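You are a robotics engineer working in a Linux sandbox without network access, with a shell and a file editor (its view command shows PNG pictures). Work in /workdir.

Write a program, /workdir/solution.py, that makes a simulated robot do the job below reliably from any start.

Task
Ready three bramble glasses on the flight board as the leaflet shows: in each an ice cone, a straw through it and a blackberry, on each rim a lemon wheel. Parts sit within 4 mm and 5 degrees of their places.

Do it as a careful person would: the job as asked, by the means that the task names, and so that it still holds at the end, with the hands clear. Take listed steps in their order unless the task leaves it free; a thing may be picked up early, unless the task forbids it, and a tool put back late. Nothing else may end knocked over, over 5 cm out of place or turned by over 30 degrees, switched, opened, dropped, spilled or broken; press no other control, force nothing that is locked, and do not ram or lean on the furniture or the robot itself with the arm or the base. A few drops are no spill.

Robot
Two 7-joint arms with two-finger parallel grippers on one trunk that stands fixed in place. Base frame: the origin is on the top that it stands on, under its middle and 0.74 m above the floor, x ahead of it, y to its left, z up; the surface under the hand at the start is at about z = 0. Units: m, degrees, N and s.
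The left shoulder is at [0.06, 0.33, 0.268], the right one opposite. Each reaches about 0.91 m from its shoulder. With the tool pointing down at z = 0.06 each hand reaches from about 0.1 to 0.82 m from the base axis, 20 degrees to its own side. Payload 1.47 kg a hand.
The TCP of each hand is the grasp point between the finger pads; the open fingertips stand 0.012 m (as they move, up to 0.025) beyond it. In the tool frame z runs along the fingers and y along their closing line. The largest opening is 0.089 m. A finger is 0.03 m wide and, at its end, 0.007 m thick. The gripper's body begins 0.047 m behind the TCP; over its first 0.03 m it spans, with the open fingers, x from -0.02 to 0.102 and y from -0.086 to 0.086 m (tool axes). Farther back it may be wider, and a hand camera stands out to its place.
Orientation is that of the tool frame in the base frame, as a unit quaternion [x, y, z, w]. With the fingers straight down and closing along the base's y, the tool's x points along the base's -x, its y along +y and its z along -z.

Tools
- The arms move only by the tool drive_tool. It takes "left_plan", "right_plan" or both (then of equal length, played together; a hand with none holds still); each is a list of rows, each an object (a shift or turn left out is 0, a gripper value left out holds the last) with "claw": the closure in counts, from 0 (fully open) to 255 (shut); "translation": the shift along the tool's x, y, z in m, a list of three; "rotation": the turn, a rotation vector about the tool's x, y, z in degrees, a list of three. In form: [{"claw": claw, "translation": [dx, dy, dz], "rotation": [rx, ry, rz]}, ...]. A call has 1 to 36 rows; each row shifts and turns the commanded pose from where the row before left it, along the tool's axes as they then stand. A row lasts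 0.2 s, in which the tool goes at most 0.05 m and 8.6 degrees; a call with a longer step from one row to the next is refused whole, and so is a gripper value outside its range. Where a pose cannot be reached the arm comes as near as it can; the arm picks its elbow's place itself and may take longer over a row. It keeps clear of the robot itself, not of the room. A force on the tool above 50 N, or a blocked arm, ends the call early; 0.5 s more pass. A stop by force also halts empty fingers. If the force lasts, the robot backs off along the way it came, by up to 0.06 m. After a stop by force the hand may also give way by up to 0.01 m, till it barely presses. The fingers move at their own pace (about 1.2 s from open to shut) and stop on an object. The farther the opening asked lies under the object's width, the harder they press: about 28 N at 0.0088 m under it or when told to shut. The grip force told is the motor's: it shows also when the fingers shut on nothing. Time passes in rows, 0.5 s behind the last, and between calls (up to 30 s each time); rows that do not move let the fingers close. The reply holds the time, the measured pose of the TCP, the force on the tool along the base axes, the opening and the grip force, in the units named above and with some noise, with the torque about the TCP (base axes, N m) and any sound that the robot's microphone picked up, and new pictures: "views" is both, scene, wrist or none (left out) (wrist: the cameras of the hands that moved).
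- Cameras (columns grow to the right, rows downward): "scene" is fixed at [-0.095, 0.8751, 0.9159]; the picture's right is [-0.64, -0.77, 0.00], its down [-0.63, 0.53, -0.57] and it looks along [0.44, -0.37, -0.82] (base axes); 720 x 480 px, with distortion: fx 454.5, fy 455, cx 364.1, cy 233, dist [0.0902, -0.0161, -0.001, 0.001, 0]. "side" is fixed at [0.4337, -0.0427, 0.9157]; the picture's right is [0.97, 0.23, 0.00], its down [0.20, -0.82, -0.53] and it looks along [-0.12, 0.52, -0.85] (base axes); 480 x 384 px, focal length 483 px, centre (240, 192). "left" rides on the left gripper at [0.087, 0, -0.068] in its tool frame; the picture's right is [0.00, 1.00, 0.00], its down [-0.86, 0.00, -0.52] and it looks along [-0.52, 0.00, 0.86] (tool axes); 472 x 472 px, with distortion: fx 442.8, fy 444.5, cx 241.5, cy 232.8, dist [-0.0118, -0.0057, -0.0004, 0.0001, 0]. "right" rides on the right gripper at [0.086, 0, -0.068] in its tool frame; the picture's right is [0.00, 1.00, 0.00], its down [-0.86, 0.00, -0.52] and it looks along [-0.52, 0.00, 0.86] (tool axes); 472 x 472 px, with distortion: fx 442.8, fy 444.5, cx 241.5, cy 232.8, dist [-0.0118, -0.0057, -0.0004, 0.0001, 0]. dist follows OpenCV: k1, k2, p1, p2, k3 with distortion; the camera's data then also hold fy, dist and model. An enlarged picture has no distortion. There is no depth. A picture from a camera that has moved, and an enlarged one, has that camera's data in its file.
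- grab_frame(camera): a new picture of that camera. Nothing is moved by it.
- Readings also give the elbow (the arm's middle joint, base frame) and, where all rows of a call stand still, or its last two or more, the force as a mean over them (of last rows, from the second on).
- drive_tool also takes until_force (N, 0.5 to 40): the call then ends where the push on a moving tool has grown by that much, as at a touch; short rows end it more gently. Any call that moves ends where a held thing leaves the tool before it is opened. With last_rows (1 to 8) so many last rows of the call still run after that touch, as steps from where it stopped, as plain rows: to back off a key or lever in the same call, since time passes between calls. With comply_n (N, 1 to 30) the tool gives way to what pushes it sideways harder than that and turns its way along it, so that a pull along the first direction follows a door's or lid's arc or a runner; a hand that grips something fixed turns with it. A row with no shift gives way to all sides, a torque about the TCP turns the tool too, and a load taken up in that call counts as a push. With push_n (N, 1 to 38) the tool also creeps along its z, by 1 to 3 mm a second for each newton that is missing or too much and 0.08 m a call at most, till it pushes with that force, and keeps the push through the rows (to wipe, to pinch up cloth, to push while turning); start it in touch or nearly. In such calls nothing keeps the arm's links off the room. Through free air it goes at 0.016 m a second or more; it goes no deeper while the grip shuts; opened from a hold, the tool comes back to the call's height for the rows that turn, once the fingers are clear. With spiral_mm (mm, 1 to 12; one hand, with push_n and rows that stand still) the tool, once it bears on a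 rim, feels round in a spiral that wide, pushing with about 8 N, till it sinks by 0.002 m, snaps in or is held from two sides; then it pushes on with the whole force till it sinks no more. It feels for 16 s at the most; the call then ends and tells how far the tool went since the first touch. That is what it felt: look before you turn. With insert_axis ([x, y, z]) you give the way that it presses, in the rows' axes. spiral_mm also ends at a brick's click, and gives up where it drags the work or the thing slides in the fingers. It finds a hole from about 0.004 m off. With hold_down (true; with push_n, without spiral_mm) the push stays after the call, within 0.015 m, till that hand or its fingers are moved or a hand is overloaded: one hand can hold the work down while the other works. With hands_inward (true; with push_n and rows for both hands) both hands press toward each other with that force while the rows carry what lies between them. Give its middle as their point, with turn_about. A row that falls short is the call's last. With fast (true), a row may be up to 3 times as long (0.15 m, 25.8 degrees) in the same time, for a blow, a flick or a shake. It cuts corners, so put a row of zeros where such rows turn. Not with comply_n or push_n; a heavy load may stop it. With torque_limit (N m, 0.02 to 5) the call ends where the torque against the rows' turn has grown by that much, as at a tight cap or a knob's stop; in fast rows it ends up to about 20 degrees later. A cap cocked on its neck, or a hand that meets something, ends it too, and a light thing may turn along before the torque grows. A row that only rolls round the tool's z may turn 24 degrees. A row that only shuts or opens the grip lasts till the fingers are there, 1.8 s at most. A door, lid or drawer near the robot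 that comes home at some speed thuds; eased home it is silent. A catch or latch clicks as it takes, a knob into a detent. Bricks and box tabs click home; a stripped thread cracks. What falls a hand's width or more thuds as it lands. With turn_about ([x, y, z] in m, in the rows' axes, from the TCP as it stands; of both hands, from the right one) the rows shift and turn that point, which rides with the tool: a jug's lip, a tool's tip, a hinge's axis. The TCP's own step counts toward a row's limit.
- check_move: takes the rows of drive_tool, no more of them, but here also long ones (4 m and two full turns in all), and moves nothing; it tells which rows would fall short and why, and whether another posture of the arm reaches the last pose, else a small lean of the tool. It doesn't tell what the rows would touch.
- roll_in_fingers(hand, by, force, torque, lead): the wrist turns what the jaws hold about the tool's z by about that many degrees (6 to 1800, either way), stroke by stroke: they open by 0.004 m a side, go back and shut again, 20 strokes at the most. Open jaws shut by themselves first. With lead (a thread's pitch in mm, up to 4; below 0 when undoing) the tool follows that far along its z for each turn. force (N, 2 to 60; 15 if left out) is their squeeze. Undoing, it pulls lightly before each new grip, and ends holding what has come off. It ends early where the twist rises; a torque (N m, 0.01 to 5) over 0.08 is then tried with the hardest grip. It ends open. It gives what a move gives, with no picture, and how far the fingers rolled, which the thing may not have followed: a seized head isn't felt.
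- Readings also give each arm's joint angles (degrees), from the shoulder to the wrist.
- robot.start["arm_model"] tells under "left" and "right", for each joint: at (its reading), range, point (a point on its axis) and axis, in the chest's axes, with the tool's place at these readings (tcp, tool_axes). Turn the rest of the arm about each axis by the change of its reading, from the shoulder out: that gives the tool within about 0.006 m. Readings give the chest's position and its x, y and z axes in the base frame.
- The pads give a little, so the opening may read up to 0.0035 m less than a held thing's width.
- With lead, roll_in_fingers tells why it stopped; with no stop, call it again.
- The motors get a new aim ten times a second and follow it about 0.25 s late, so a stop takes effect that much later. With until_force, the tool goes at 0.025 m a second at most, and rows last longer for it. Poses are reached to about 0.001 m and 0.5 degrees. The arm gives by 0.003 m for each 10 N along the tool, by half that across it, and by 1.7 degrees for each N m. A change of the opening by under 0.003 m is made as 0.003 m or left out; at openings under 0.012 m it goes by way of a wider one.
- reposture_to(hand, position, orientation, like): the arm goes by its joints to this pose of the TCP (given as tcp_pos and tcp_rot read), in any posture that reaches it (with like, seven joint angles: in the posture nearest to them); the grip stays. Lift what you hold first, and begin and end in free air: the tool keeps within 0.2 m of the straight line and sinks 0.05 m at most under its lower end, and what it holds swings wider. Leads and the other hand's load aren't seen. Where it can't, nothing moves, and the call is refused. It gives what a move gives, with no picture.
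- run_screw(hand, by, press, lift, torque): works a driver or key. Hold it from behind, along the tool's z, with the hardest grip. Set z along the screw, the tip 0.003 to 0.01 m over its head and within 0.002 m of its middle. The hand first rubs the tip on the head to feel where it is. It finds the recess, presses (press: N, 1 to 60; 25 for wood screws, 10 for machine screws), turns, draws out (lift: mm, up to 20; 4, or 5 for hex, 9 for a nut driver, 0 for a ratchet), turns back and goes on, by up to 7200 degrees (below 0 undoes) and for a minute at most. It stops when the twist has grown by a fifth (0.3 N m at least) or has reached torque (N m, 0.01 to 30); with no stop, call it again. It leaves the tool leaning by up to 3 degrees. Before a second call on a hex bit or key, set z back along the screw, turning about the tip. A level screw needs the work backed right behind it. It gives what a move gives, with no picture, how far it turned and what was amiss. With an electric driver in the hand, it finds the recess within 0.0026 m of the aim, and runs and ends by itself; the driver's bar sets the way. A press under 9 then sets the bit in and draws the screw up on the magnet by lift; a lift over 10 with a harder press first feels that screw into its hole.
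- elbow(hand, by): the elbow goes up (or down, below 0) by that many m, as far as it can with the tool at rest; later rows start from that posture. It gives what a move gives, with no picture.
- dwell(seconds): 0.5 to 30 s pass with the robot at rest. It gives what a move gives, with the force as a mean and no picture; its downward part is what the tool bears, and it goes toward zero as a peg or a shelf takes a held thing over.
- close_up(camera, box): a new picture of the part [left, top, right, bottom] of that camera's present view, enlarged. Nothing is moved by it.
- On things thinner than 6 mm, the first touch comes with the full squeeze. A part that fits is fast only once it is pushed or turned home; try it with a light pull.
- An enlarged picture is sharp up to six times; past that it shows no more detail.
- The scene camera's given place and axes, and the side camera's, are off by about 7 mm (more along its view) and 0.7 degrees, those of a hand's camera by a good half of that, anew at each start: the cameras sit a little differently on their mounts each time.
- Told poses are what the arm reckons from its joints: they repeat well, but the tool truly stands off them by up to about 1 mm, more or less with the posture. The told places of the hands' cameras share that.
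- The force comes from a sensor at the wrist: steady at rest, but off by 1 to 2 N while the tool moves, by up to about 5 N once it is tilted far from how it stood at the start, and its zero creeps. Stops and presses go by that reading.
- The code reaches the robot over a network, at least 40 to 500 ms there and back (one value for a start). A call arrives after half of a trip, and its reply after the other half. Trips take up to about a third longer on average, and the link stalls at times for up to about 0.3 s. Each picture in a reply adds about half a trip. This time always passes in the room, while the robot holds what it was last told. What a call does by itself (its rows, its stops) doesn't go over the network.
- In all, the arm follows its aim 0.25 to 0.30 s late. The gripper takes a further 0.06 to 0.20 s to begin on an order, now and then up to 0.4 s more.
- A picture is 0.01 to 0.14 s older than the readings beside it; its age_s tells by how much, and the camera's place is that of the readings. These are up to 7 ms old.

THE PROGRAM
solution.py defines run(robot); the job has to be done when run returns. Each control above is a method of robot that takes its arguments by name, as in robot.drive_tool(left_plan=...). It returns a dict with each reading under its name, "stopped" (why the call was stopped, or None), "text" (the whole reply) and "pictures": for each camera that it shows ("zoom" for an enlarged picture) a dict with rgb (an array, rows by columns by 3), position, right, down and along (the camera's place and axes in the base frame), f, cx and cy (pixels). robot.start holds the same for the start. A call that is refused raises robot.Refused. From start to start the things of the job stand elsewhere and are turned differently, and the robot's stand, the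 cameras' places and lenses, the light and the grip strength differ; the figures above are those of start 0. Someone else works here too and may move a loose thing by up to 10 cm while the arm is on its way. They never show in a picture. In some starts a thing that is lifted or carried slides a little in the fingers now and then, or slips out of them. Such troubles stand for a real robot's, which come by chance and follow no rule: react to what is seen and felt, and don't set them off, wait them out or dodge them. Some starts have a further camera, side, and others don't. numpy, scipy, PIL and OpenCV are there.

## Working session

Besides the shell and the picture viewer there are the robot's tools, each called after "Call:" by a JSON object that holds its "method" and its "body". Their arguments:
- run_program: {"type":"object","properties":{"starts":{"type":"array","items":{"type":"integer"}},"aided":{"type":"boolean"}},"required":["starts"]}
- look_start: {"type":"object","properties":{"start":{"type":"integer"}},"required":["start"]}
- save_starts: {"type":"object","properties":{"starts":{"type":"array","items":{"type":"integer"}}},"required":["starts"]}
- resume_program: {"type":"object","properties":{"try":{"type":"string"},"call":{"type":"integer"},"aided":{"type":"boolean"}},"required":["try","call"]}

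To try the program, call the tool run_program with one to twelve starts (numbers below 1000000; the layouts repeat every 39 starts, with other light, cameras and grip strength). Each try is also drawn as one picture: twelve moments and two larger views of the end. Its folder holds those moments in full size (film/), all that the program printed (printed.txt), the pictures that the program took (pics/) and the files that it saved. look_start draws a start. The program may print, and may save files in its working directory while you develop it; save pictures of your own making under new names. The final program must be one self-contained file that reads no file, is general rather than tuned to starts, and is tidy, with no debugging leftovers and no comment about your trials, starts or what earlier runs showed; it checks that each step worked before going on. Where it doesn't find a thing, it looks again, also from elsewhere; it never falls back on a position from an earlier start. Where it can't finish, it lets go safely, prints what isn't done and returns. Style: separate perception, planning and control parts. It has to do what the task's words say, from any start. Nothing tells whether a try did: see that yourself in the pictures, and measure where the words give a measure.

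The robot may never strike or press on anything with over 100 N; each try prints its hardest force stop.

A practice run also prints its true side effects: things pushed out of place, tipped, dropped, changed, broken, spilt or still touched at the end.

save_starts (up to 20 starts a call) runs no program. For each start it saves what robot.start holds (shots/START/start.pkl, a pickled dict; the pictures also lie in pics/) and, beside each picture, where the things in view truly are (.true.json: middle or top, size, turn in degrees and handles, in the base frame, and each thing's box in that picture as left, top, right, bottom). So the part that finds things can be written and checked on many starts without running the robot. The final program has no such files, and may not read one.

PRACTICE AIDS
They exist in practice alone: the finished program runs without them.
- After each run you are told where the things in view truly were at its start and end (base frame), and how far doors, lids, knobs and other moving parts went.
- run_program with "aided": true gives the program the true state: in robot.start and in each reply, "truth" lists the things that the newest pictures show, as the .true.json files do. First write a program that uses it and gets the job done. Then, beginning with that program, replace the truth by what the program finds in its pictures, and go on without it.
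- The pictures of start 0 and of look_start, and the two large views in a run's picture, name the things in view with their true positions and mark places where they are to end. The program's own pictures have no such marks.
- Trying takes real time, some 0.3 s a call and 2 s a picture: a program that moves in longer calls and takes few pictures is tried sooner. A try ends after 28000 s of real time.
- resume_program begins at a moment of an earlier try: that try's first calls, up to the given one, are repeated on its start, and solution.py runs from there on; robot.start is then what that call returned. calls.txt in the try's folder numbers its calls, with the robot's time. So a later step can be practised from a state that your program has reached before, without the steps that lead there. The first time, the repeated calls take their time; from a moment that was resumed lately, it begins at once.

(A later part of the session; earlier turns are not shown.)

View /workdir/dev/m_a.jpg

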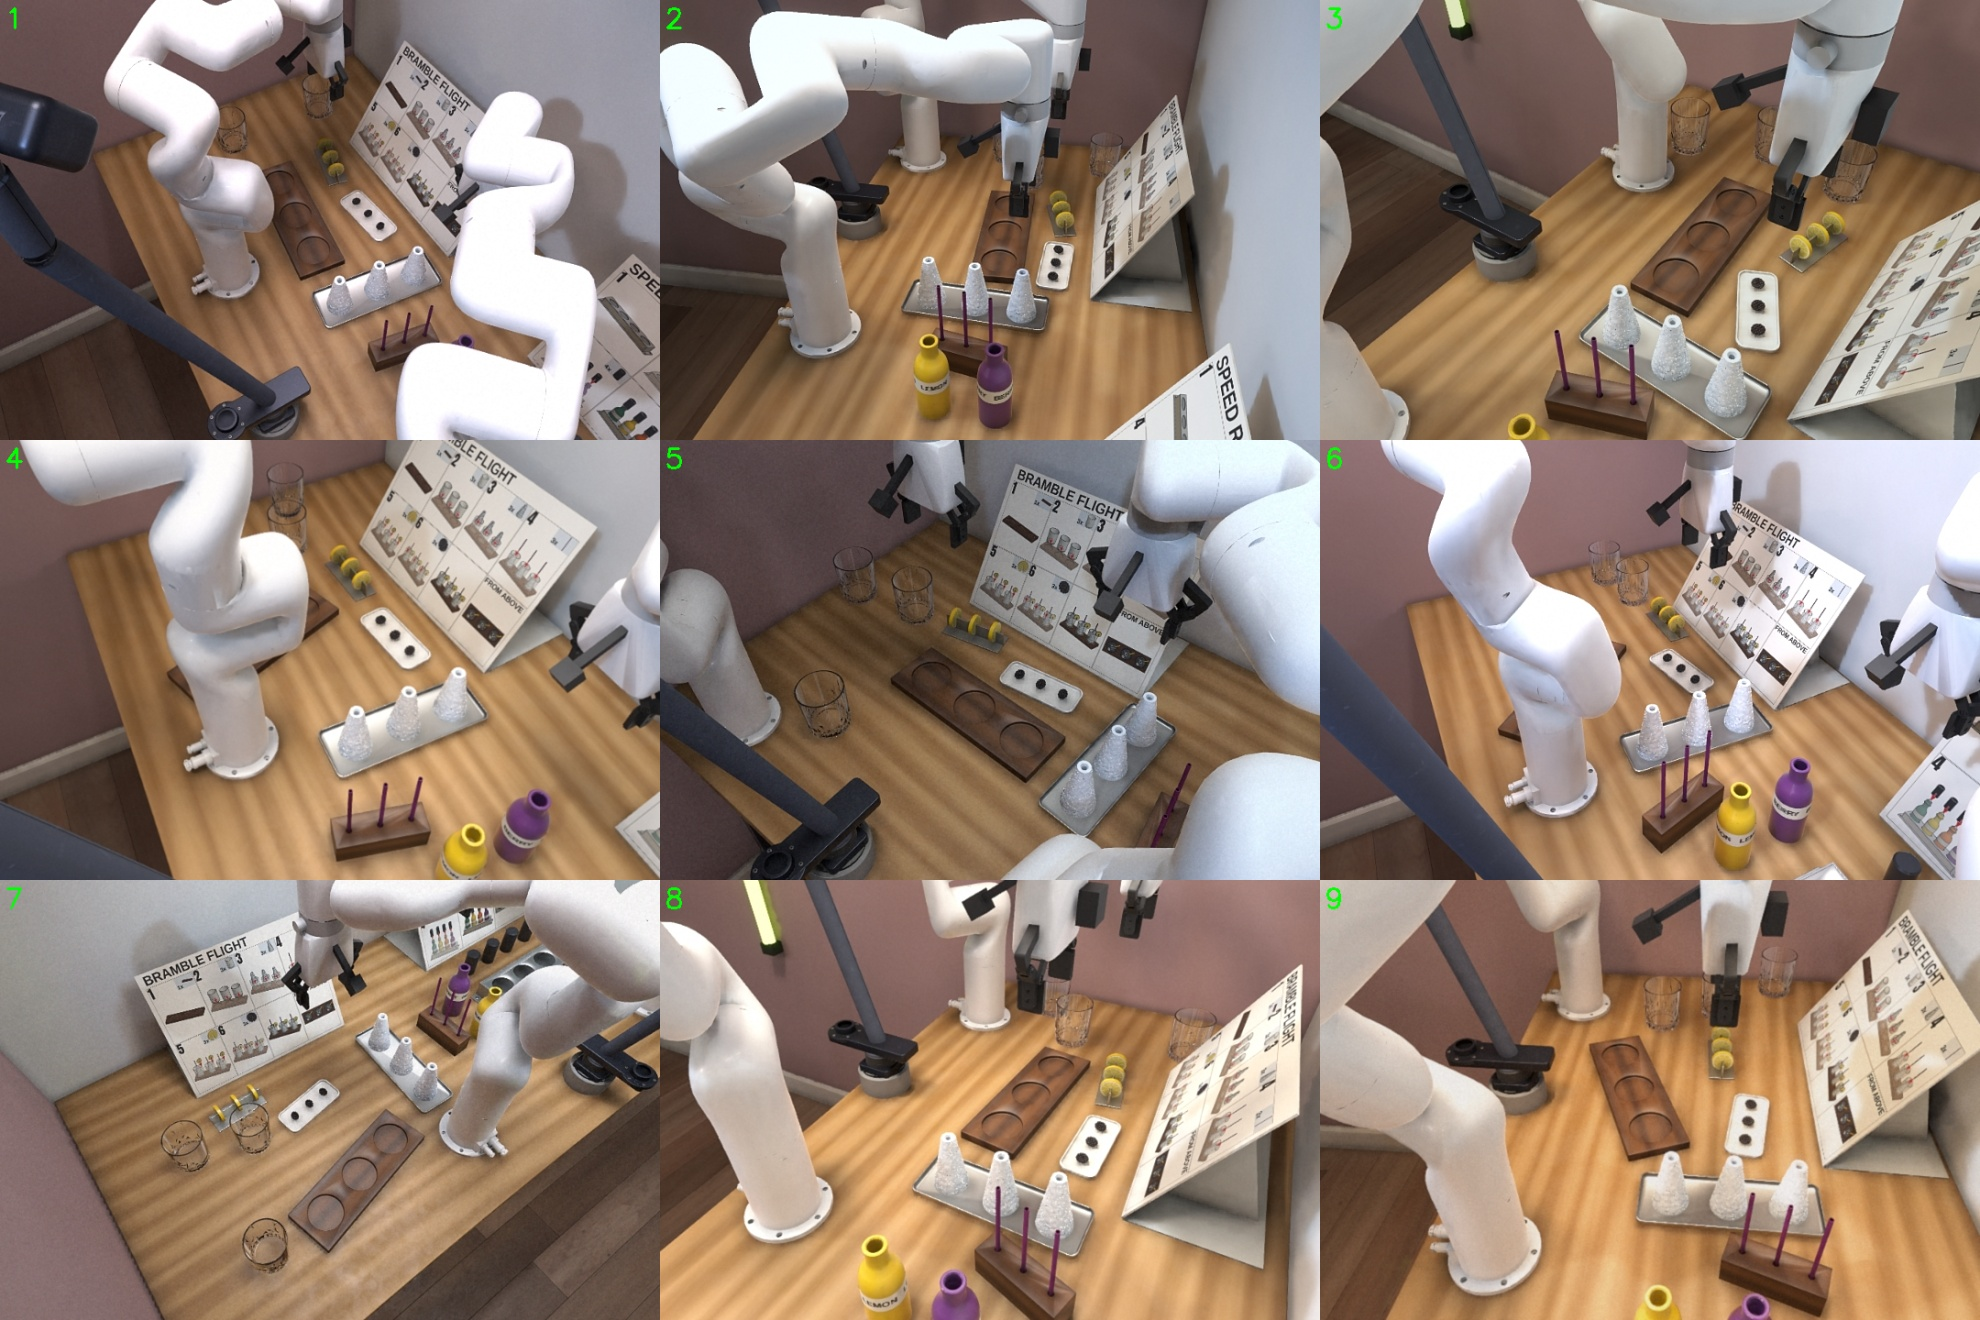

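```bash
cd /workdir; cat > dev/base.py <<'E'
import numpy as np, cv2, pickle, os
from scipy.spatial.transform import Rotation as Rot

def down(yaw_deg=0.0, tilt=0.0):
    """tool pointing down; yaw 0 = camera on the robot side"""
    return Rot.from_euler('z', yaw_deg, degrees=True).as_matrix() @ np.diag([-1.,1,-1]) @ Rot.from_euler('y', tilt, degrees=True).as_matrix()

class Arm:
    def __init__(s, robot, side):
        s.r=robot; s.side=side; s.last=robot.start
        s.p=np.array(robot.start[side+'_tcp_pos']); s.R=Rot.from_quat(robot.start[side+'_tcp_rot']).as_matrix()
    def rows(s,p,R,step=0.04,ang=7,claw=None):
        rv=Rot.from_matrix(s.R.T@R).as_rotvec(degrees=True); d=np.array(p)-s.p
        n=int(max(1,np.ceil(np.linalg.norm(d)/step),np.ceil(np.linalg.norm(rv)/ang)))
        out=[];Rc=s.R
        for i in range(n):
            row={'translation':(Rc.T@d/n).tolist(),'rotation':(rv/n).tolist()}
            if claw is not None: row['claw']=claw
            out.append(row); Rc=Rc@Rot.from_rotvec(rv/n,degrees=True).as_matrix()
        return out
    def go(s,p,R=None,step=0.04,ang=7,claw=None,**k):
        R=s.R if R is None else R
        rows=s.rows(p,R,step,ang,claw)
        for i in range(0,len(rows),36):
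            r=s.r.drive_tool(**{s.side+'_plan':rows[i:i+36]},**k)
            if r['stopped']: break
        s.last=r
        mp=np.array(r[s.side+'_tcp_pos']); mR=Rot.from_quat(r[s.side+'_tcp_rot']).as_matrix()
        print('go',s.side,np.round(p,4),'err',np.round((mp-p)*1000,1),np.round(Rot.from_matrix(mR@R.T).as_rotvec(degrees=True),2),'t',r['clock'],'F',r[s.side+'_wrist_force'],'open',r[s.side+'_opening'],r[s.side+'_finger_force'],'q',r[s.side+'_joint angles'],r['stopped'])
        s.p=np.array(p,float); s.R=R
        if r['stopped']: s.p,s.R=mp,mR
        return r
E
cat dev/base.py > solution.py; cat >> solution.py <<'E'
def run(robot):
    print(os.getcwd(), os.listdir('.'))
    L=Arm(robot,'left')
    r=L.go([0.40,0.55,0.30],down(0,-15),views='wrist')
    print(r['text'])
    r=L.go([0.42,0.55,0.27],down(0,-18),views='wrist')
    for box in ([0,60,240,300],[232,60,472,300],[0,200,240,440],[232,200,472,440]):
        r=robot.close_up(camera='left',box=box)
    print(r['text'],{k:(v if k!='rgb' else v.shape) for k,v in r['pictures']['zoom'].items()})
E
```

```text
(no output)
```

Call:
{"method": "run_program", "body": {"starts": [0]}}

```text
start 0: the program ran to its end; ended at 4 s after 6 calls; force stops 0; side effects: none; picture: runs/003_start0/film.png
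truly, at the start (base frame, m): flight board middle [0.223, 0.578, 0.009], turned 133.0 degrees; serving glass middle [0.193, 0.843, 0.048], turned 82.0 degrees; ice cone middle [0.28, 0.293, 0.054], turned -88.0 degrees; purple straw middle [0.425, 0.192, 0.088], turned -90.0 degrees; garnish blackberry middle [0.459, 0.494, 0.013], turned -10.0 degrees; lemon wheel middle [0.443, 0.65, 0.032], turned 27.0 degrees; serving glass middle [0.465, 0.779, 0.048], turned 56.0 degrees; ice cone middle [0.37, 0.295, 0.054], turned -18.0 degrees; purple straw middle [0.47, 0.192, 0.088], turned -90.0 degrees; garnish blackberry middle [0.459, 0.448, 0.013], turned -1.0 degrees; lemon wheel middle [0.464, 0.61, 0.032], turned 27.0 degrees; serving glass middle [0.328, 0.805, 0.048], turned -157.0 degrees; ice cone middle [0.46, 0.298, 0.054], turned 52.0 degrees; purple straw middle [0.515, 0.192, 0.088], turned -90.0 degrees; garnish blackberry middle [0.459, 0.402, 0.013], turned 8.0 degrees; lemon wheel middle [0.484, 0.57, 0.032], turned 27.0 degrees
truly, at the end (base frame, m): flight board middle [0.223, 0.578, 0.009], turned 133.0 degrees; serving glass middle [0.193, 0.843, 0.048], turned 82.0 degrees; ice cone middle [0.28, 0.293, 0.054], turned -88.0 degrees; purple straw middle [0.425, 0.192, 0.088], turned -90.0 degrees; garnish blackberry middle [0.459, 0.494, 0.013], turned -10.0 degrees; lemon wheel middle [0.443, 0.65, 0.032], turned 27.0 degrees; serving glass middle [0.465, 0.779, 0.048], turned 56.0 degrees; ice cone middle [0.37, 0.295, 0.054], turned -18.0 degrees; purple straw middle [0.47, 0.192, 0.088], turned -90.0 degrees; garnish blackberry middle [0.459, 0.448, 0.013], turned -1.0 degrees; lemon wheel middle [0.464, 0.61, 0.032], turned 27.0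 degrees; serving glass middle [0.328, 0.805, 0.048], turned -157.0 degrees; ice cone middle [0.46, 0.298, 0.054], turned 52.0 degrees; purple straw middle [0.515, 0.192, 0.088], turned -90.0 degrees; garnish blackberry middle [0.459, 0.402, 0.013], turned 8.0 degrees; lemon wheel middle [0.484, 0.57, 0.032], turned 27.0 degrees
/workdir/runs/003_start0 ['.link', 'solution.py', 'printed.txt', 'pics']
go left [0.4  0.55 0.3 ] err [ 0.5 -0.7  0.4] [ 0.13  0.18 -0.1 ] t 2.0 F [0.2, 0.0, -0.1] open 0.0888 0.1 q [-55.7, -24.9, 15.6, 131.6, 18.2, 62.1, 131.9] None
clock: 2.0
left_tcp_pos: [0.4005, 0.5493, 0.3004]
left_tcp_rot: [0.001, 0.992, 0.001, 0.129]
left_wrist_force: [0.2, 0.0, -0.1]
left_moment: [-0.01, 0.01, 0.0]
left_opening: 0.0888
left_finger_force: 0.1
left_joint angles: [-55.7, -24.9, 15.6, 131.6, 18.2, 62.1, 131.9]
left_elbow: [0.028, 0.2581, 0.5549]
right_tcp_pos: [0.3884, 0.0489, 0.3376]
right_tcp_rot: [0.0, 1.0, 0.0, 0.0]
right_wrist_force: [0.0, -0.1, 0.0]
right_moment: [0.02, 0.0, 0.0]
right_opening: 0.0888
right_finger_force: 0.0
right_joint angles: [44.3, 4.5, 5.0, 93.6, -0.4, 81.9, -130.6]
right_elbow: [0.111, -0.274, 0.556]
left joints allow a turn about the tool's z of: [360.0, -80.0]
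chest position: [-0.0, -0.0001, 0.2683]
chest axes: [[1.0, 0.0, 0.0], [0.0, 1.0, 0.0], [0.0, 0.0, 1.0]]
go left [0.42 0.55 0.27] err [0.3 0.9 1.2] [ 0.24 -0.06 -0.08] t 3.7 F [0.0, -0.1, 0.3] open 0.0888 0.0 q [-54.3, -22.2, 16.3, 135.4, 21.5, 53.4, 130.4] None
1.95 times; it has an f, cx and cy of its own {'position': array([0.3163, 0.5505, 0.3075]), 'right': array([8.0e-04, 1.0e+00, 2.6e-03]), 'down': array([ 0.6549, -0.0025,  0.7558]), 'along': array([ 0.7558,  0.0011, -0.6548]), 'f': 864.3, 'cx': 18.6, 'cy': 64.8, 'age_s': 0.025, 'rgb': (472, 472, 3)}
```

```bash
cd /workdir; ls -R runs/003_start0; cat runs/003_start0/calls.txt; cat runs/003_start0/.link | head -c 300
```

```text
runs/003_start0:
calls.txt
film
film.png
pics
printed.txt
solution.py

runs/003_start0/film:
00_0s.png
01_0s.png
02_0s.png
03_0s.png
04_0s.png
05_0s.png
06_4s.png
07_4s.png
08_4s.png
09_4s.png
10_4s.png
11_4s.png

runs/003_start0/pics:
000_left.json
000_left.png
000_right.json
000_right.png
000_scene.json
000_scene.png
000_side.json
000_side.png
001_left.json
001_left.png
002_left.json
002_left.png
003_zoom.json
003_zoom.png
004_zoom.json
004_zoom.png
005_zoom.json
005_zoom.png
006_zoom.json
006_zoom.png
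1 2.0 s drive_tool
2 3.7 s drive_tool
3 3.7 s close_up
4 3.8 s close_up
5 3.9 s close_up
6 4.0 s close_upcat: runs/003_start0/.link: No such file or directory
```

View /workdir/runs/003_start0/film.png

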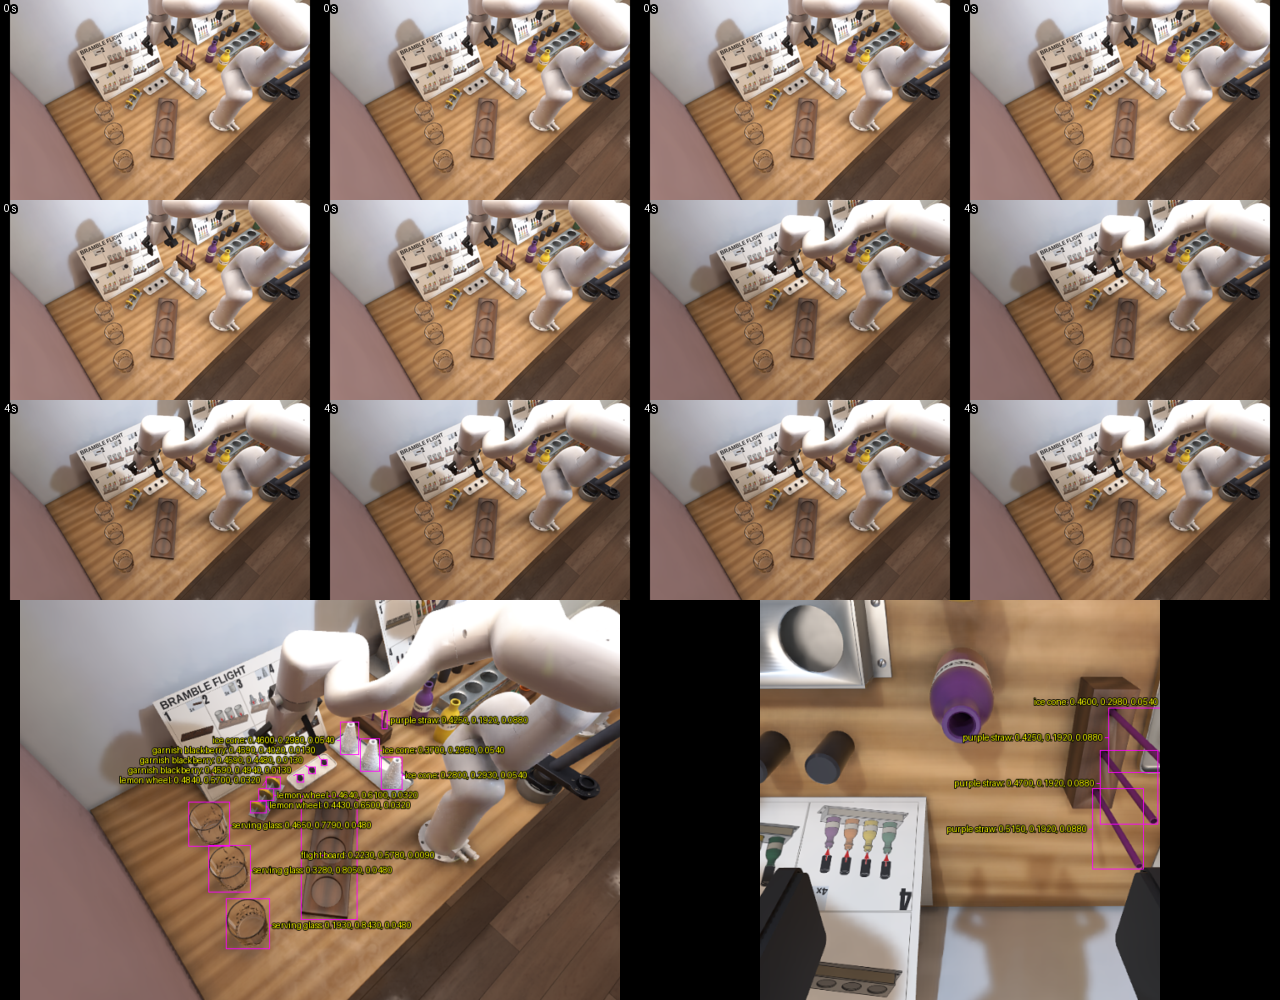

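```bash
cd /workdir; python3 -c "
import cv2,numpy as np
p='runs/003_start0/pics/'
ims=[cv2.imread(p+n)[::-1,::-1] for n in ['002_left.png','006_zoom.png','005_zoom.png','001_left.png','004_zoom.png','003_zoom.png']]
cv2.imwrite('dev/v.png',np.vstack([np.hstack(ims[:3]),np.hstack(ims[3:])]))"
```

```text
(no output)
```

View /workdir/dev/v.png

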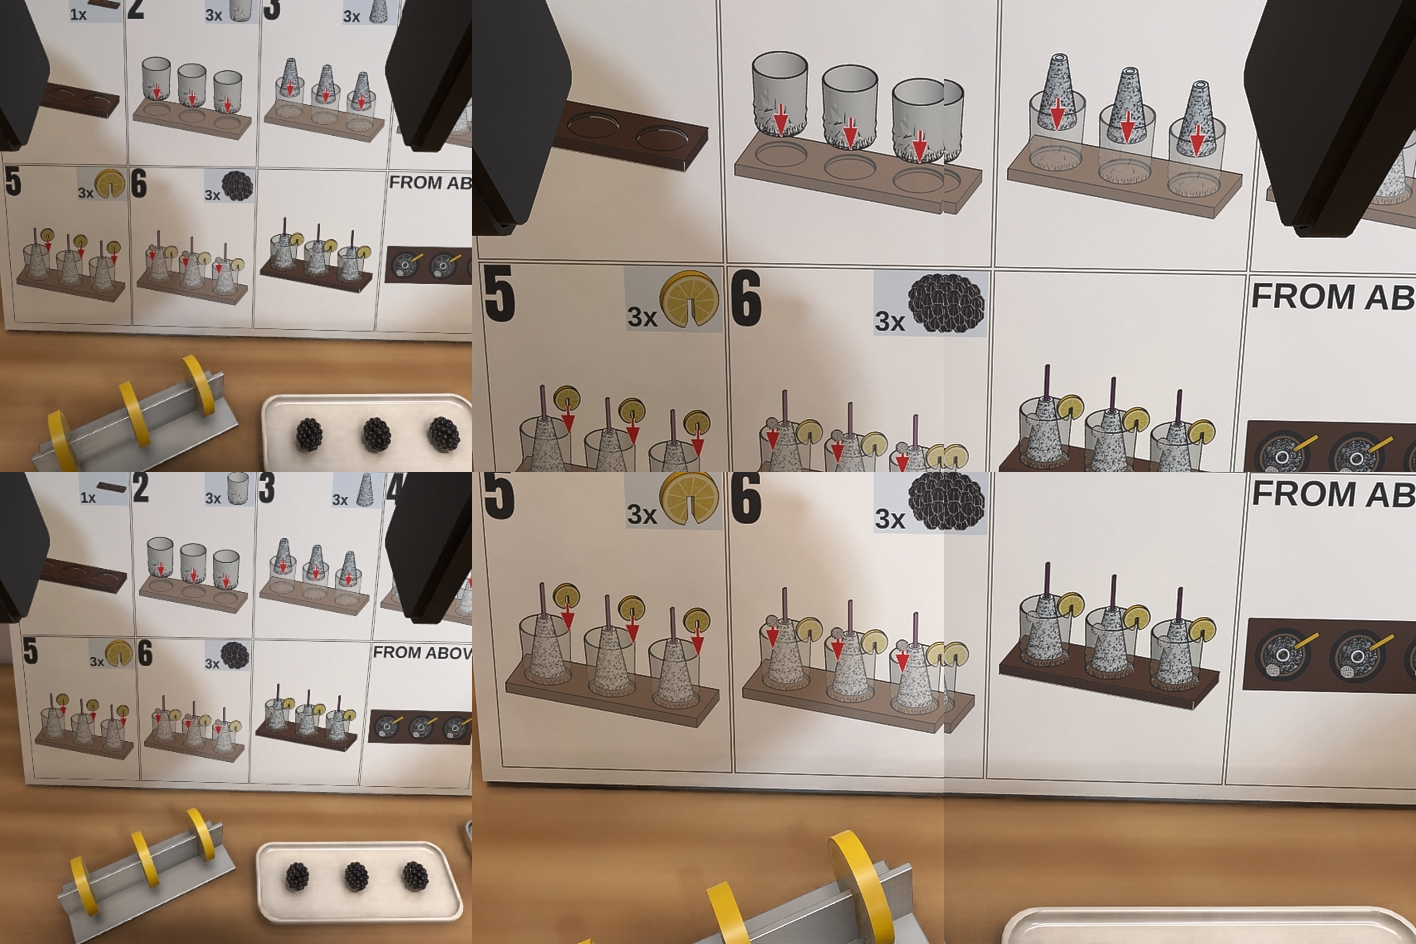

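```bash
cd /workdir; cat dev/base.py > solution.py; cat >> solution.py <<'E'
def proj(p,X):
    d=np.array(X)-p['position']; z=d@p['along']
    return np.array([p['cx']+p['f']*(d@p['right'])/z,p['cy']+p['f']*(d@p['down'])/z])
def run(robot):
    L=Arm(robot,'left')
    for y in (0.385,0.48,0.58,0.68):
        r=L.go([0.43,y,0.22],down(0,-15),views='wrist')
        r=robot.close_up(camera='left',box=[130,100,350,320])
        r=robot.close_up(camera='left',box=[150,150,330,330])
    for y in (0.68,0.58,0.48,0.385):
        r=L.go([0.48,y,0.31],down(0,-15),views='wrist')
        r=robot.close_up(camera='left',box=[130,150,350,370])
E
```

```text
(no output)
```

Call:
{"method": "run_program", "body": {"starts": [0]}}

```text
start 0: the program ran to its end; ended at 14 s after 20 calls; force stops 0; side effects: none; picture: runs/004_start0/film.png
truly, at the start (base frame, m): flight board middle [0.223, 0.578, 0.009], turned 133.0 degrees; serving glass middle [0.193, 0.843, 0.048], turned 82.0 degrees; ice cone middle [0.28, 0.293, 0.054], turned -88.0 degrees; purple straw middle [0.425, 0.192, 0.088], turned -90.0 degrees; garnish blackberry middle [0.459, 0.494, 0.013], turned -10.0 degrees; lemon wheel middle [0.443, 0.65, 0.032], turned 27.0 degrees; serving glass middle [0.465, 0.779, 0.048], turned 56.0 degrees; ice cone middle [0.37, 0.295, 0.054], turned -18.0 degrees; purple straw middle [0.47, 0.192, 0.088], turned -90.0 degrees; garnish blackberry middle [0.459, 0.448, 0.013], turned -1.0 degrees; lemon wheel middle [0.464, 0.61, 0.032], turned 27.0 degrees; serving glass middle [0.328, 0.805, 0.048], turned -157.0 degrees; ice cone middle [0.46, 0.298, 0.054], turned 52.0 degrees; purple straw middle [0.515, 0.192, 0.088], turned -90.0 degrees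; garnish blackberry middle [0.459, 0.402, 0.013], turned 8.0 degrees; lemon wheel middle [0.484, 0.57, 0.032], turned 27.0 degrees
truly, at the end (base frame, m): flight board middle [0.223, 0.578, 0.009], turned 133.0 degrees; serving glass middle [0.193, 0.843, 0.048], turned 82.0 degrees; ice cone middle [0.28, 0.293, 0.054], turned -88.0 degrees; purple straw middle [0.425, 0.192, 0.088], turned -90.0 degrees; garnish blackberry middle [0.459, 0.494, 0.013], turned -10.0 degrees; lemon wheel middle [0.443, 0.65, 0.032], turned 27.0 degrees; serving glass middle [0.465, 0.779, 0.048], turned 56.0 degrees; ice cone middle [0.37, 0.295, 0.054], turned -18.0 degrees; purple straw middle [0.47, 0.192, 0.088], turned -90.0 degrees; garnish blackberry middle [0.459, 0.448, 0.013], turned -1.0 degrees; lemon wheel middle [0.464, 0.61, 0.032], turned 27.0 degrees; serving glass middle [0.328, 0.805, 0.048], turned -157.0 degrees; ice cone middle [0.46, 0.298, 0.054], turned 52.0 degrees; purple straw middle [0.515, 0.192, 0.088], turned -90.0 degrees; garnish blackberry middle [0.459, 0.402, 0.013], turned 8.0 degrees; lemon wheel middle [0.484, 0.57, 0.032], turned 27.0 degrees
go left [0.43  0.385 0.22 ] err [-0.2  0.3 -0.5] [0.   0.18 0.  ] t 1.4 F [0.2, 0.3, 0.4] open 0.0888 0.1 q [-44.0, -33.8, 32.0, 148.7, 28.0, 49.2, 149.2] None
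go left [0.43 0.48 0.22] err [-0.1  0.1 -0.2] [ 0.13  0.07 -0.1 ] t 3.6 F [0.3, 0.1, -0.2] open 0.0888 0.1 q [-50.7, -24.6, 24.4, 144.1, 22.9, 47.2, 138.8] None
go left [0.43 0.58 0.22] err [ 0.  -0.3 -0.3] [-0.1   0.07 -0.13] t 5.0 F [0.1, 0.1, 0.5] open 0.0888 0.0 q [-56.3, -12.3, 18.0, 134.4, 18.0, 46.9, 130.5] None
go left [0.43 0.68 0.22] err [ 0.  -0.8  0.1] [ 0.01  0.07 -0.11] t 6.6 F [0.2, 0.0, 0.4] open 0.0888 0.0 q [-59.8, 1.0, 12.7, 120.5, 14.2, 49.2, 124.4] None
go left [0.48 0.68 0.31] err [-0.6  0.1 -0.5] [ 0.13  0.07 -0.1 ] t 8.8 F [0.3, 0.4, 0.4] open 0.0888 0.1 q [-56.6, 4.3, 13.4, 102.1, 10.3, 63.1, 132.8] None
go left [0.48 0.58 0.31] err [-0.1  0.3 -0.1] [ 0.13  0.07 -0.1 ] t 10.3 F [0.0, 0.1, 0.0] open 0.0888 0.1 q [-51.7, -8.3, 16.4, 116.0, 12.5, 60.2, 139.6] None
go left [0.48 0.48 0.31] err [0.2 0.5 0.2] [ 0.13  0.07 -0.1 ] t 12.4 F [0.2, 0.0, -0.2] open 0.0888 0.0 q [-50.7, -19.1, 24.9, 124.8, 16.7, 60.0, 147.1] None
go left [0.48  0.385 0.31 ] err [-0.7  0.7  0.1] [0.23 0.07 0.03] t 13.7 F [0.0, 0.0, 0.3] open 0.0888 0.1 q [-45.5, -26.7, 30.9, 129.4, 19.8, 60.6, 156.6] None
```

```bash
cd /workdir; python3 -c "
import cv2,numpy as np
p='runs/004_start0/pics/'
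ims=[cv2.imread(p+'%03d_zoom.png'%n)[::-1,::-1] for n in [20,18,16,14,11,8,5,2]]
cv2.imwrite('dev/v.png',np.vstack([np.hstack(ims[::-1][4:][::-1]),np.hstack(ims[4:])]))"
```

```text
[ WARN:0@0.024] global loadsave.cpp:275 findDecoder imread_('runs/004_start0/pics/016_zoom.png'): can't open/read file: check file path/integrity
Traceback (most recent call last):
  File "<string>", line 4, in <module>
    ims=[cv2.imread(p+'%03d_zoom.png'%n)[::-1,::-1] for n in [20,18,16,14,11,8,5,2]]
         ~~~~~~~~~~~~~~~~~~~~~~~~~~~~~~~^^^^^^^^^^^
TypeError: 'NoneType' object is not subscriptable
```

View /workdir/dev/v.png

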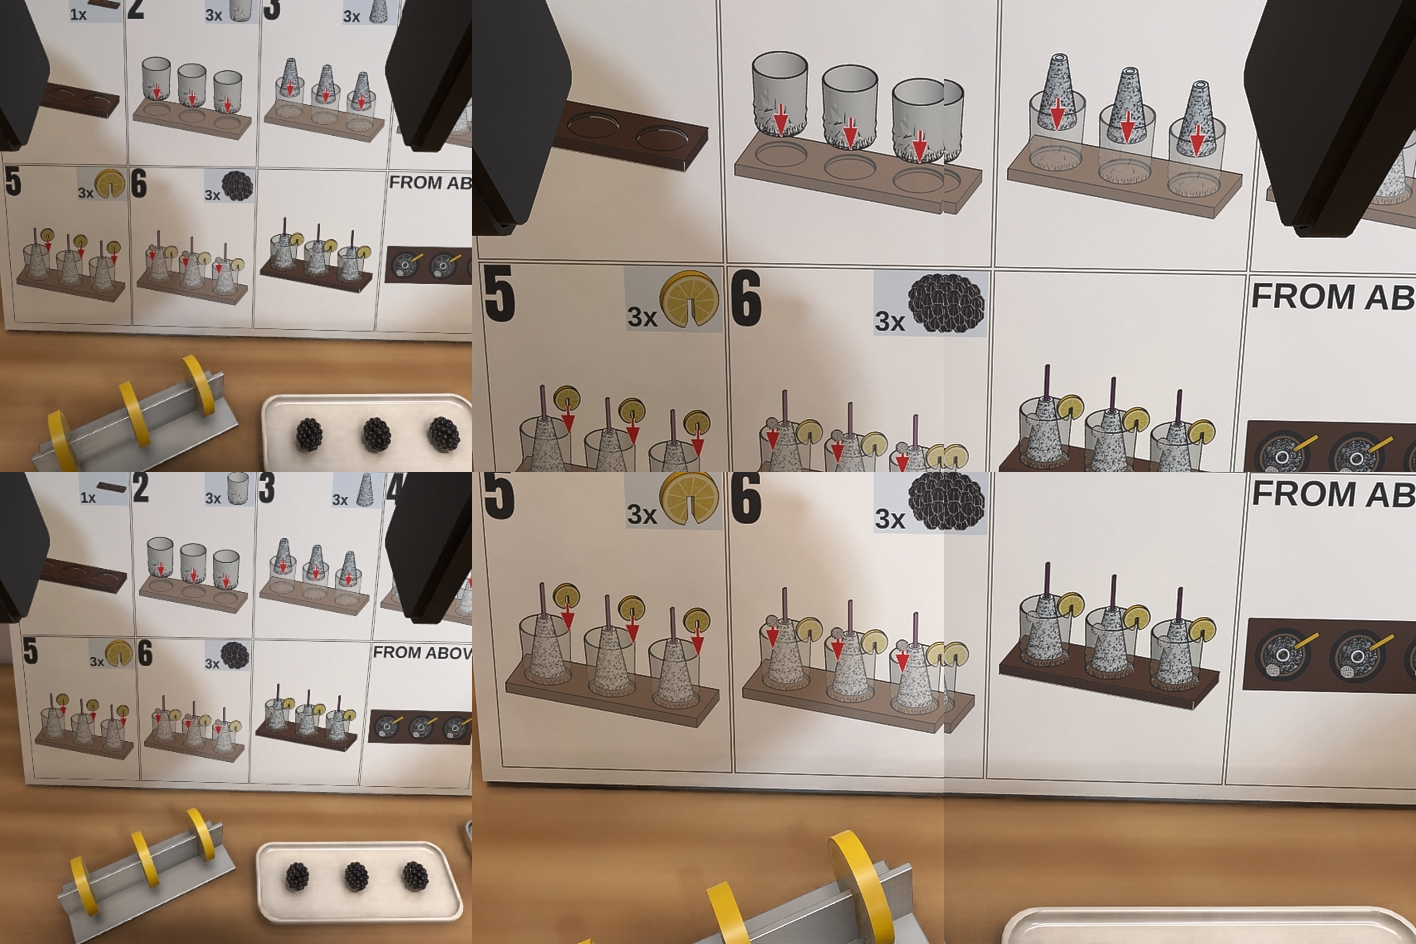

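```bash
cd /workdir; ls runs/004_start0/pics/*.png | xargs -n1 basename | tr '\n' ' '; python3 -c "
import cv2,numpy as np,glob
f=sorted(glob.glob('runs/004_start0/pics/*zoom.png'))
ims=[cv2.imread(n)[::-1,::-1] for n in f]
print(len(ims))
cv2.imwrite('dev/v.png',np.vstack([np.hstack(ims[8:12]),np.hstack([ims[i] for i in (6,4,2,0)])]))"
```

```text
000_left.png 000_right.png 000_scene.png 000_side.png 001_left.png 002_zoom.png 003_zoom.png 004_left.png 005_zoom.png 006_zoom.png 007_left.png 009_zoom.png 010_zoom.png 011_left.png 012_zoom.png 013_zoom.png 014_left.png 015_zoom.png 016_left.png 018_zoom.png 019_left.png 020_zoom.png 021_left.png 022_zoom.png 12
```

View /workdir/dev/v.png

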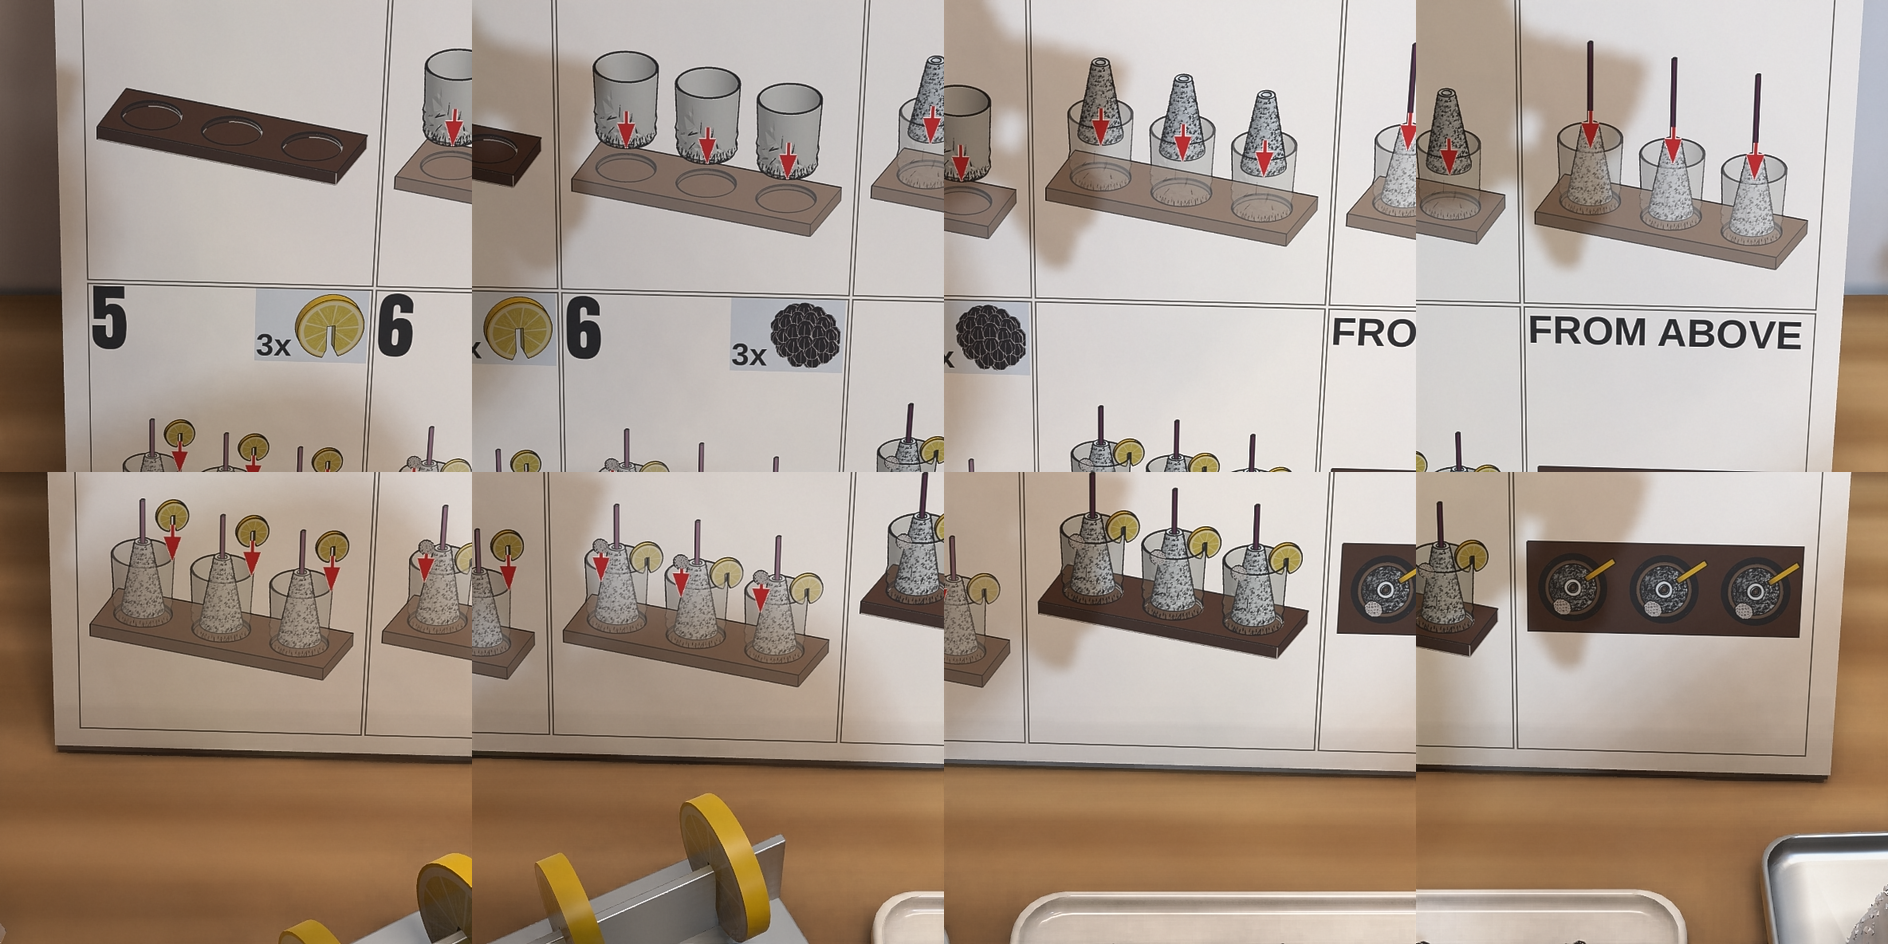

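```bash
cd /workdir; cat dev/base.py > solution.py; cat >> solution.py <<'E'
def proj(p,X):
    d=np.array(X)-p['position']; z=d@p['along']
    return np.array([p['cx']+p['f']*(d@p['right'])/z,p['cy']+p['f']*(d@p['down'])/z])
def zoom(robot,r,X,h):
    u=proj(r['pictures']['left'],X)
    u=np.clip(u,h,472-h)
    return robot.close_up(camera='left',box=[int(u[0]-h),int(u[1]-h),int(u[0]+h),int(u[1]+h)])
def run(robot):
    L=Arm(robot,'left')
    r=L.go([0.43,0.385,0.22],down(0,-15),views='wrist')
    robot.close_up(camera='left',box=[160,200,310,350])
    robot.close_up(camera='left',box=[195,225,275,305])
    r=L.go([0.43,0.48,0.22],down(0,-15),views='wrist')
    robot.close_up(camera='left',box=[160,200,320,360])
    robot.close_up(camera='left',box=[200,225,290,315])
    # berry
    r=L.go([0.459,0.448,0.10],down(0,0),views='wrist'); zoom(robot,r,[0.459,0.448,0.013],50)
    r=L.go([0.459,0.448,0.22],down(0,0))
    # lemon from the side
    r=L.go([0.43,0.68,0.20],down(-63,0))
    r=L.go([0.41,0.715,0.13],down(-63,-10),views='wrist'); zoom(robot,r,[0.443,0.65,0.032],70)
    r=L.go([0.41,0.715,0.25],down(-63,0))
    r=L.go([0.328,0.805,0.20],down(0,0),views='wrist'); zoom(robot,r,[0.328,0.805,0.05],130)
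    r=L.go([0.25,0.805,0.17],down(0,-30),views='wrist'); zoom(robot,r,[0.465,0.779,0.05],90)
    r=L.go([0.25,0.6,0.25],down(0,0),views='wrist')
    r=L.go([0.223,0.578,0.13],down(43,0),views='wrist'); zoom(robot,r,[0.223,0.578,0.01],130)
    r=L.go([0.37,0.45,0.25],down(0,0))
    r=L.go([0.37,0.295,0.20],down(0,0),views='wrist'); zoom(robot,r,[0.37,0.295,0.07],100); zoom(robot,r,[0.37,0.295,0.104],40)
E
```

```text
(no output)
```

Call:
{"method": "run_program", "body": {"starts": [0]}}

```text
start 0: the program ran to its end; ended at 25 s after 24 calls; force stops 0; side effects: none; picture: runs/005_start0/film.png
truly, at the start (base frame, m): flight board middle [0.223, 0.578, 0.009], turned 133.0 degrees; serving glass middle [0.193, 0.843, 0.048], turned 82.0 degrees; ice cone middle [0.28, 0.293, 0.054], turned -88.0 degrees; purple straw middle [0.425, 0.192, 0.088], turned -90.0 degrees; garnish blackberry middle [0.459, 0.494, 0.013], turned -10.0 degrees; lemon wheel middle [0.443, 0.65, 0.032], turned 27.0 degrees; serving glass middle [0.465, 0.779, 0.048], turned 56.0 degrees; ice cone middle [0.37, 0.295, 0.054], turned -18.0 degrees; purple straw middle [0.47, 0.192, 0.088], turned -90.0 degrees; garnish blackberry middle [0.459, 0.448, 0.013], turned -1.0 degrees; lemon wheel middle [0.464, 0.61, 0.032], turned 27.0 degrees; serving glass middle [0.328, 0.805, 0.048], turned -157.0 degrees; ice cone middle [0.46, 0.298, 0.054], turned 52.0 degrees; purple straw middle [0.515, 0.192, 0.088], turned -90.0 degrees; garnish blackberry middle [0.459, 0.402, 0.013], turned 8.0 degrees; lemon wheel middle [0.484, 0.57, 0.032], turned 27.0 degrees
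truly, at the end (base frame, m): flight board middle [0.223, 0.578, 0.009], turned 133.0 degrees; serving glass middle [0.193, 0.843, 0.048], turned 82.0 degrees; ice cone middle [0.28, 0.293, 0.054], turned -88.0 degrees; purple straw middle [0.425, 0.192, 0.088], turned -90.0 degrees; garnish blackberry middle [0.459, 0.494, 0.013], turned -10.0 degrees; lemon wheel middle [0.443, 0.65, 0.032], turned 27.0 degrees; serving glass middle [0.465, 0.779, 0.048], turned 56.0 degrees; ice cone middle [0.37, 0.295, 0.054], turned -18.0 degrees; purple straw middle [0.47, 0.192, 0.088], turned -90.0 degrees; garnish blackberry middle [0.459, 0.448, 0.013], turned -1.0 degrees; lemon wheel middle [0.464, 0.61, 0.032], turned 27.0 degrees; serving glass middle [0.328, 0.805, 0.048], turned -157.0 degrees; ice cone middle [0.46, 0.298, 0.054], turned 52.0 degrees; purple straw middle [0.515, 0.192, 0.088], turned -90.0 degrees; garnish blackberry middle [0.459, 0.402, 0.013], turned 8.0 degrees; lemon wheel middle [0.484, 0.57, 0.032], turned 27.0 degrees
go left [0.43  0.385 0.22 ] err [-0.2  0.3 -0.5] [0.   0.18 0.  ] t 1.4 F [0.2, 0.3, 0.4] open 0.0888 0.1 q [-44.0, -33.8, 32.0, 148.7, 28.0, 49.2, 149.2] None
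go left [0.43 0.48 0.22] err [-0.1  0.1 -0.2] [ 0.13  0.07 -0.1 ] t 3.6 F [0.3, 0.1, -0.2] open 0.0888 0.1 q [-50.7, -24.6, 24.4, 144.1, 22.9, 47.2, 138.8] None
go left [0.459 0.448 0.1  ] err [-0.1  0.6  0.4] [-0.11  0.    0.11] t 6.0 F [0.0, 0.0, 0.4] open 0.0888 0.1 q [-54.2, 2.0, 37.6, 138.4, -1.7, 40.1, 164.7] None
go left [0.459 0.448 0.22 ] err [-0.3  0.3  0.2] [-0.11 -0.11  0.11] t 8.1 F [0.2, 0.2, 0.2] open 0.0888 0.0 q [-52.8, -11.7, 34.3, 128.6, 7.6, 61.3, 157.3] None
go left [0.43 0.68 0.2 ] err [0.7 0.6 0.7] [-0.02 -0.26 -0.34] t 10.5 F [0.4, 0.1, 1.0] open 0.0888 0.1 q [-66.2, 9.8, 24.1, 110.5, -4.3, 60.4, 76.4] None
go left [0.41  0.715 0.13 ] err [ 0.8  0.2 -0.4] [-0.02  0.05 -0.08] t 11.8 F [0.0, 0.1, 0.3] open 0.0888 0.0 q [-70.5, 20.1, 21.4, 109.1, 2.3, 56.1, 65.4] None
go left [0.41  0.715 0.25 ] err [ 0.3  0.1 -0.2] [-0.06 -0.1  -0.03] t 13.1 F [0.0, 0.3, 0.1] open 0.0888 0.0 q [-66.1, 9.4, 19.8, 102.5, -3.2, 68.6, 71.6] None
go left [0.328 0.805 0.2  ] err [ 0.9  0.6 -1.2] [-0.23 -0.11  0.  ] t 15.5 F [0.0, 0.5, 0.3] open 0.0888 0.0 q [-69.9, 16.3, 10.5, 101.4, -3.1, 62.8, 121.6] None
go left [0.25  0.805 0.17 ] err [ 0.7  0.4 -0.7] [ 0.06 -0.13 -0.22] t 17.2 F [0.3, 0.1, 0.3] open 0.0888 0.0 q [-87.0, 8.8, 8.9, 120.8, 37.6, 50.5, 77.1] None
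go left [0.25 0.6  0.25] err [ 0.4  0.2 -0.7] [0.23 0.23 0.  ] t 19.2 F [0.2, 0.5, 0.4] open 0.0888 0.0 q [-81.7, -30.9, 22.9, 139.7, 12.1, 69.5, 114.0] None
go left [0.223 0.578 0.13 ] err [ 0.2  0.2 -0.3] [-0.02 -0.26 -0.29] t 21.3 F [0.1, 0.1, 0.1] open 0.0888 0.0 q [-89.1, -30.6, 33.6, 158.5, 21.9, 49.8, 148.9] None
go left [0.37 0.45 0.25] err [ 0.4 -0.3 -0.4] [ 0.   -0.11  0.23] t 23.4 F [0.0, 0.1, 0.2] open 0.0888 0.1 q [-68.0, -36.9, 38.5, 138.6, 23.1, 73.1, 137.6] None
go left [0.37  0.295 0.2  ] err [-0.4  0.  -0.6] [0.23 0.   0.23] t 25.0 F [0.2, 0.1, 0.0] open 0.0888 0.1 q [-53.2, -49.4, 50.7, 146.9, 37.5, 73.5, 153.2] None
```

```bash
cd /workdir; python3 -c "
import cv2,numpy as np,glob
f=sorted(glob.glob('runs/005_start0/pics/*zoom.png'))
print(f)
ims=[cv2.imread(n)[::-1,::-1] for n in f]
while len(ims)<12: ims.append(ims[0]*0)
cv2.imwrite('dev/v.png',np.vstack([np.hstack(ims[i:i+4]) for i in (0,4,8)]))"
```

```text
['runs/005_start0/pics/002_zoom.png', 'runs/005_start0/pics/003_zoom.png', 'runs/005_start0/pics/005_zoom.png', 'runs/005_start0/pics/006_zoom.png', 'runs/005_start0/pics/009_zoom.png', 'runs/005_start0/pics/014_zoom.png', 'runs/005_start0/pics/017_zoom.png', 'runs/005_start0/pics/020_zoom.png', 'runs/005_start0/pics/023_zoom.png', 'runs/005_start0/pics/027_zoom.png', 'runs/005_start0/pics/028_zoom.png']
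```

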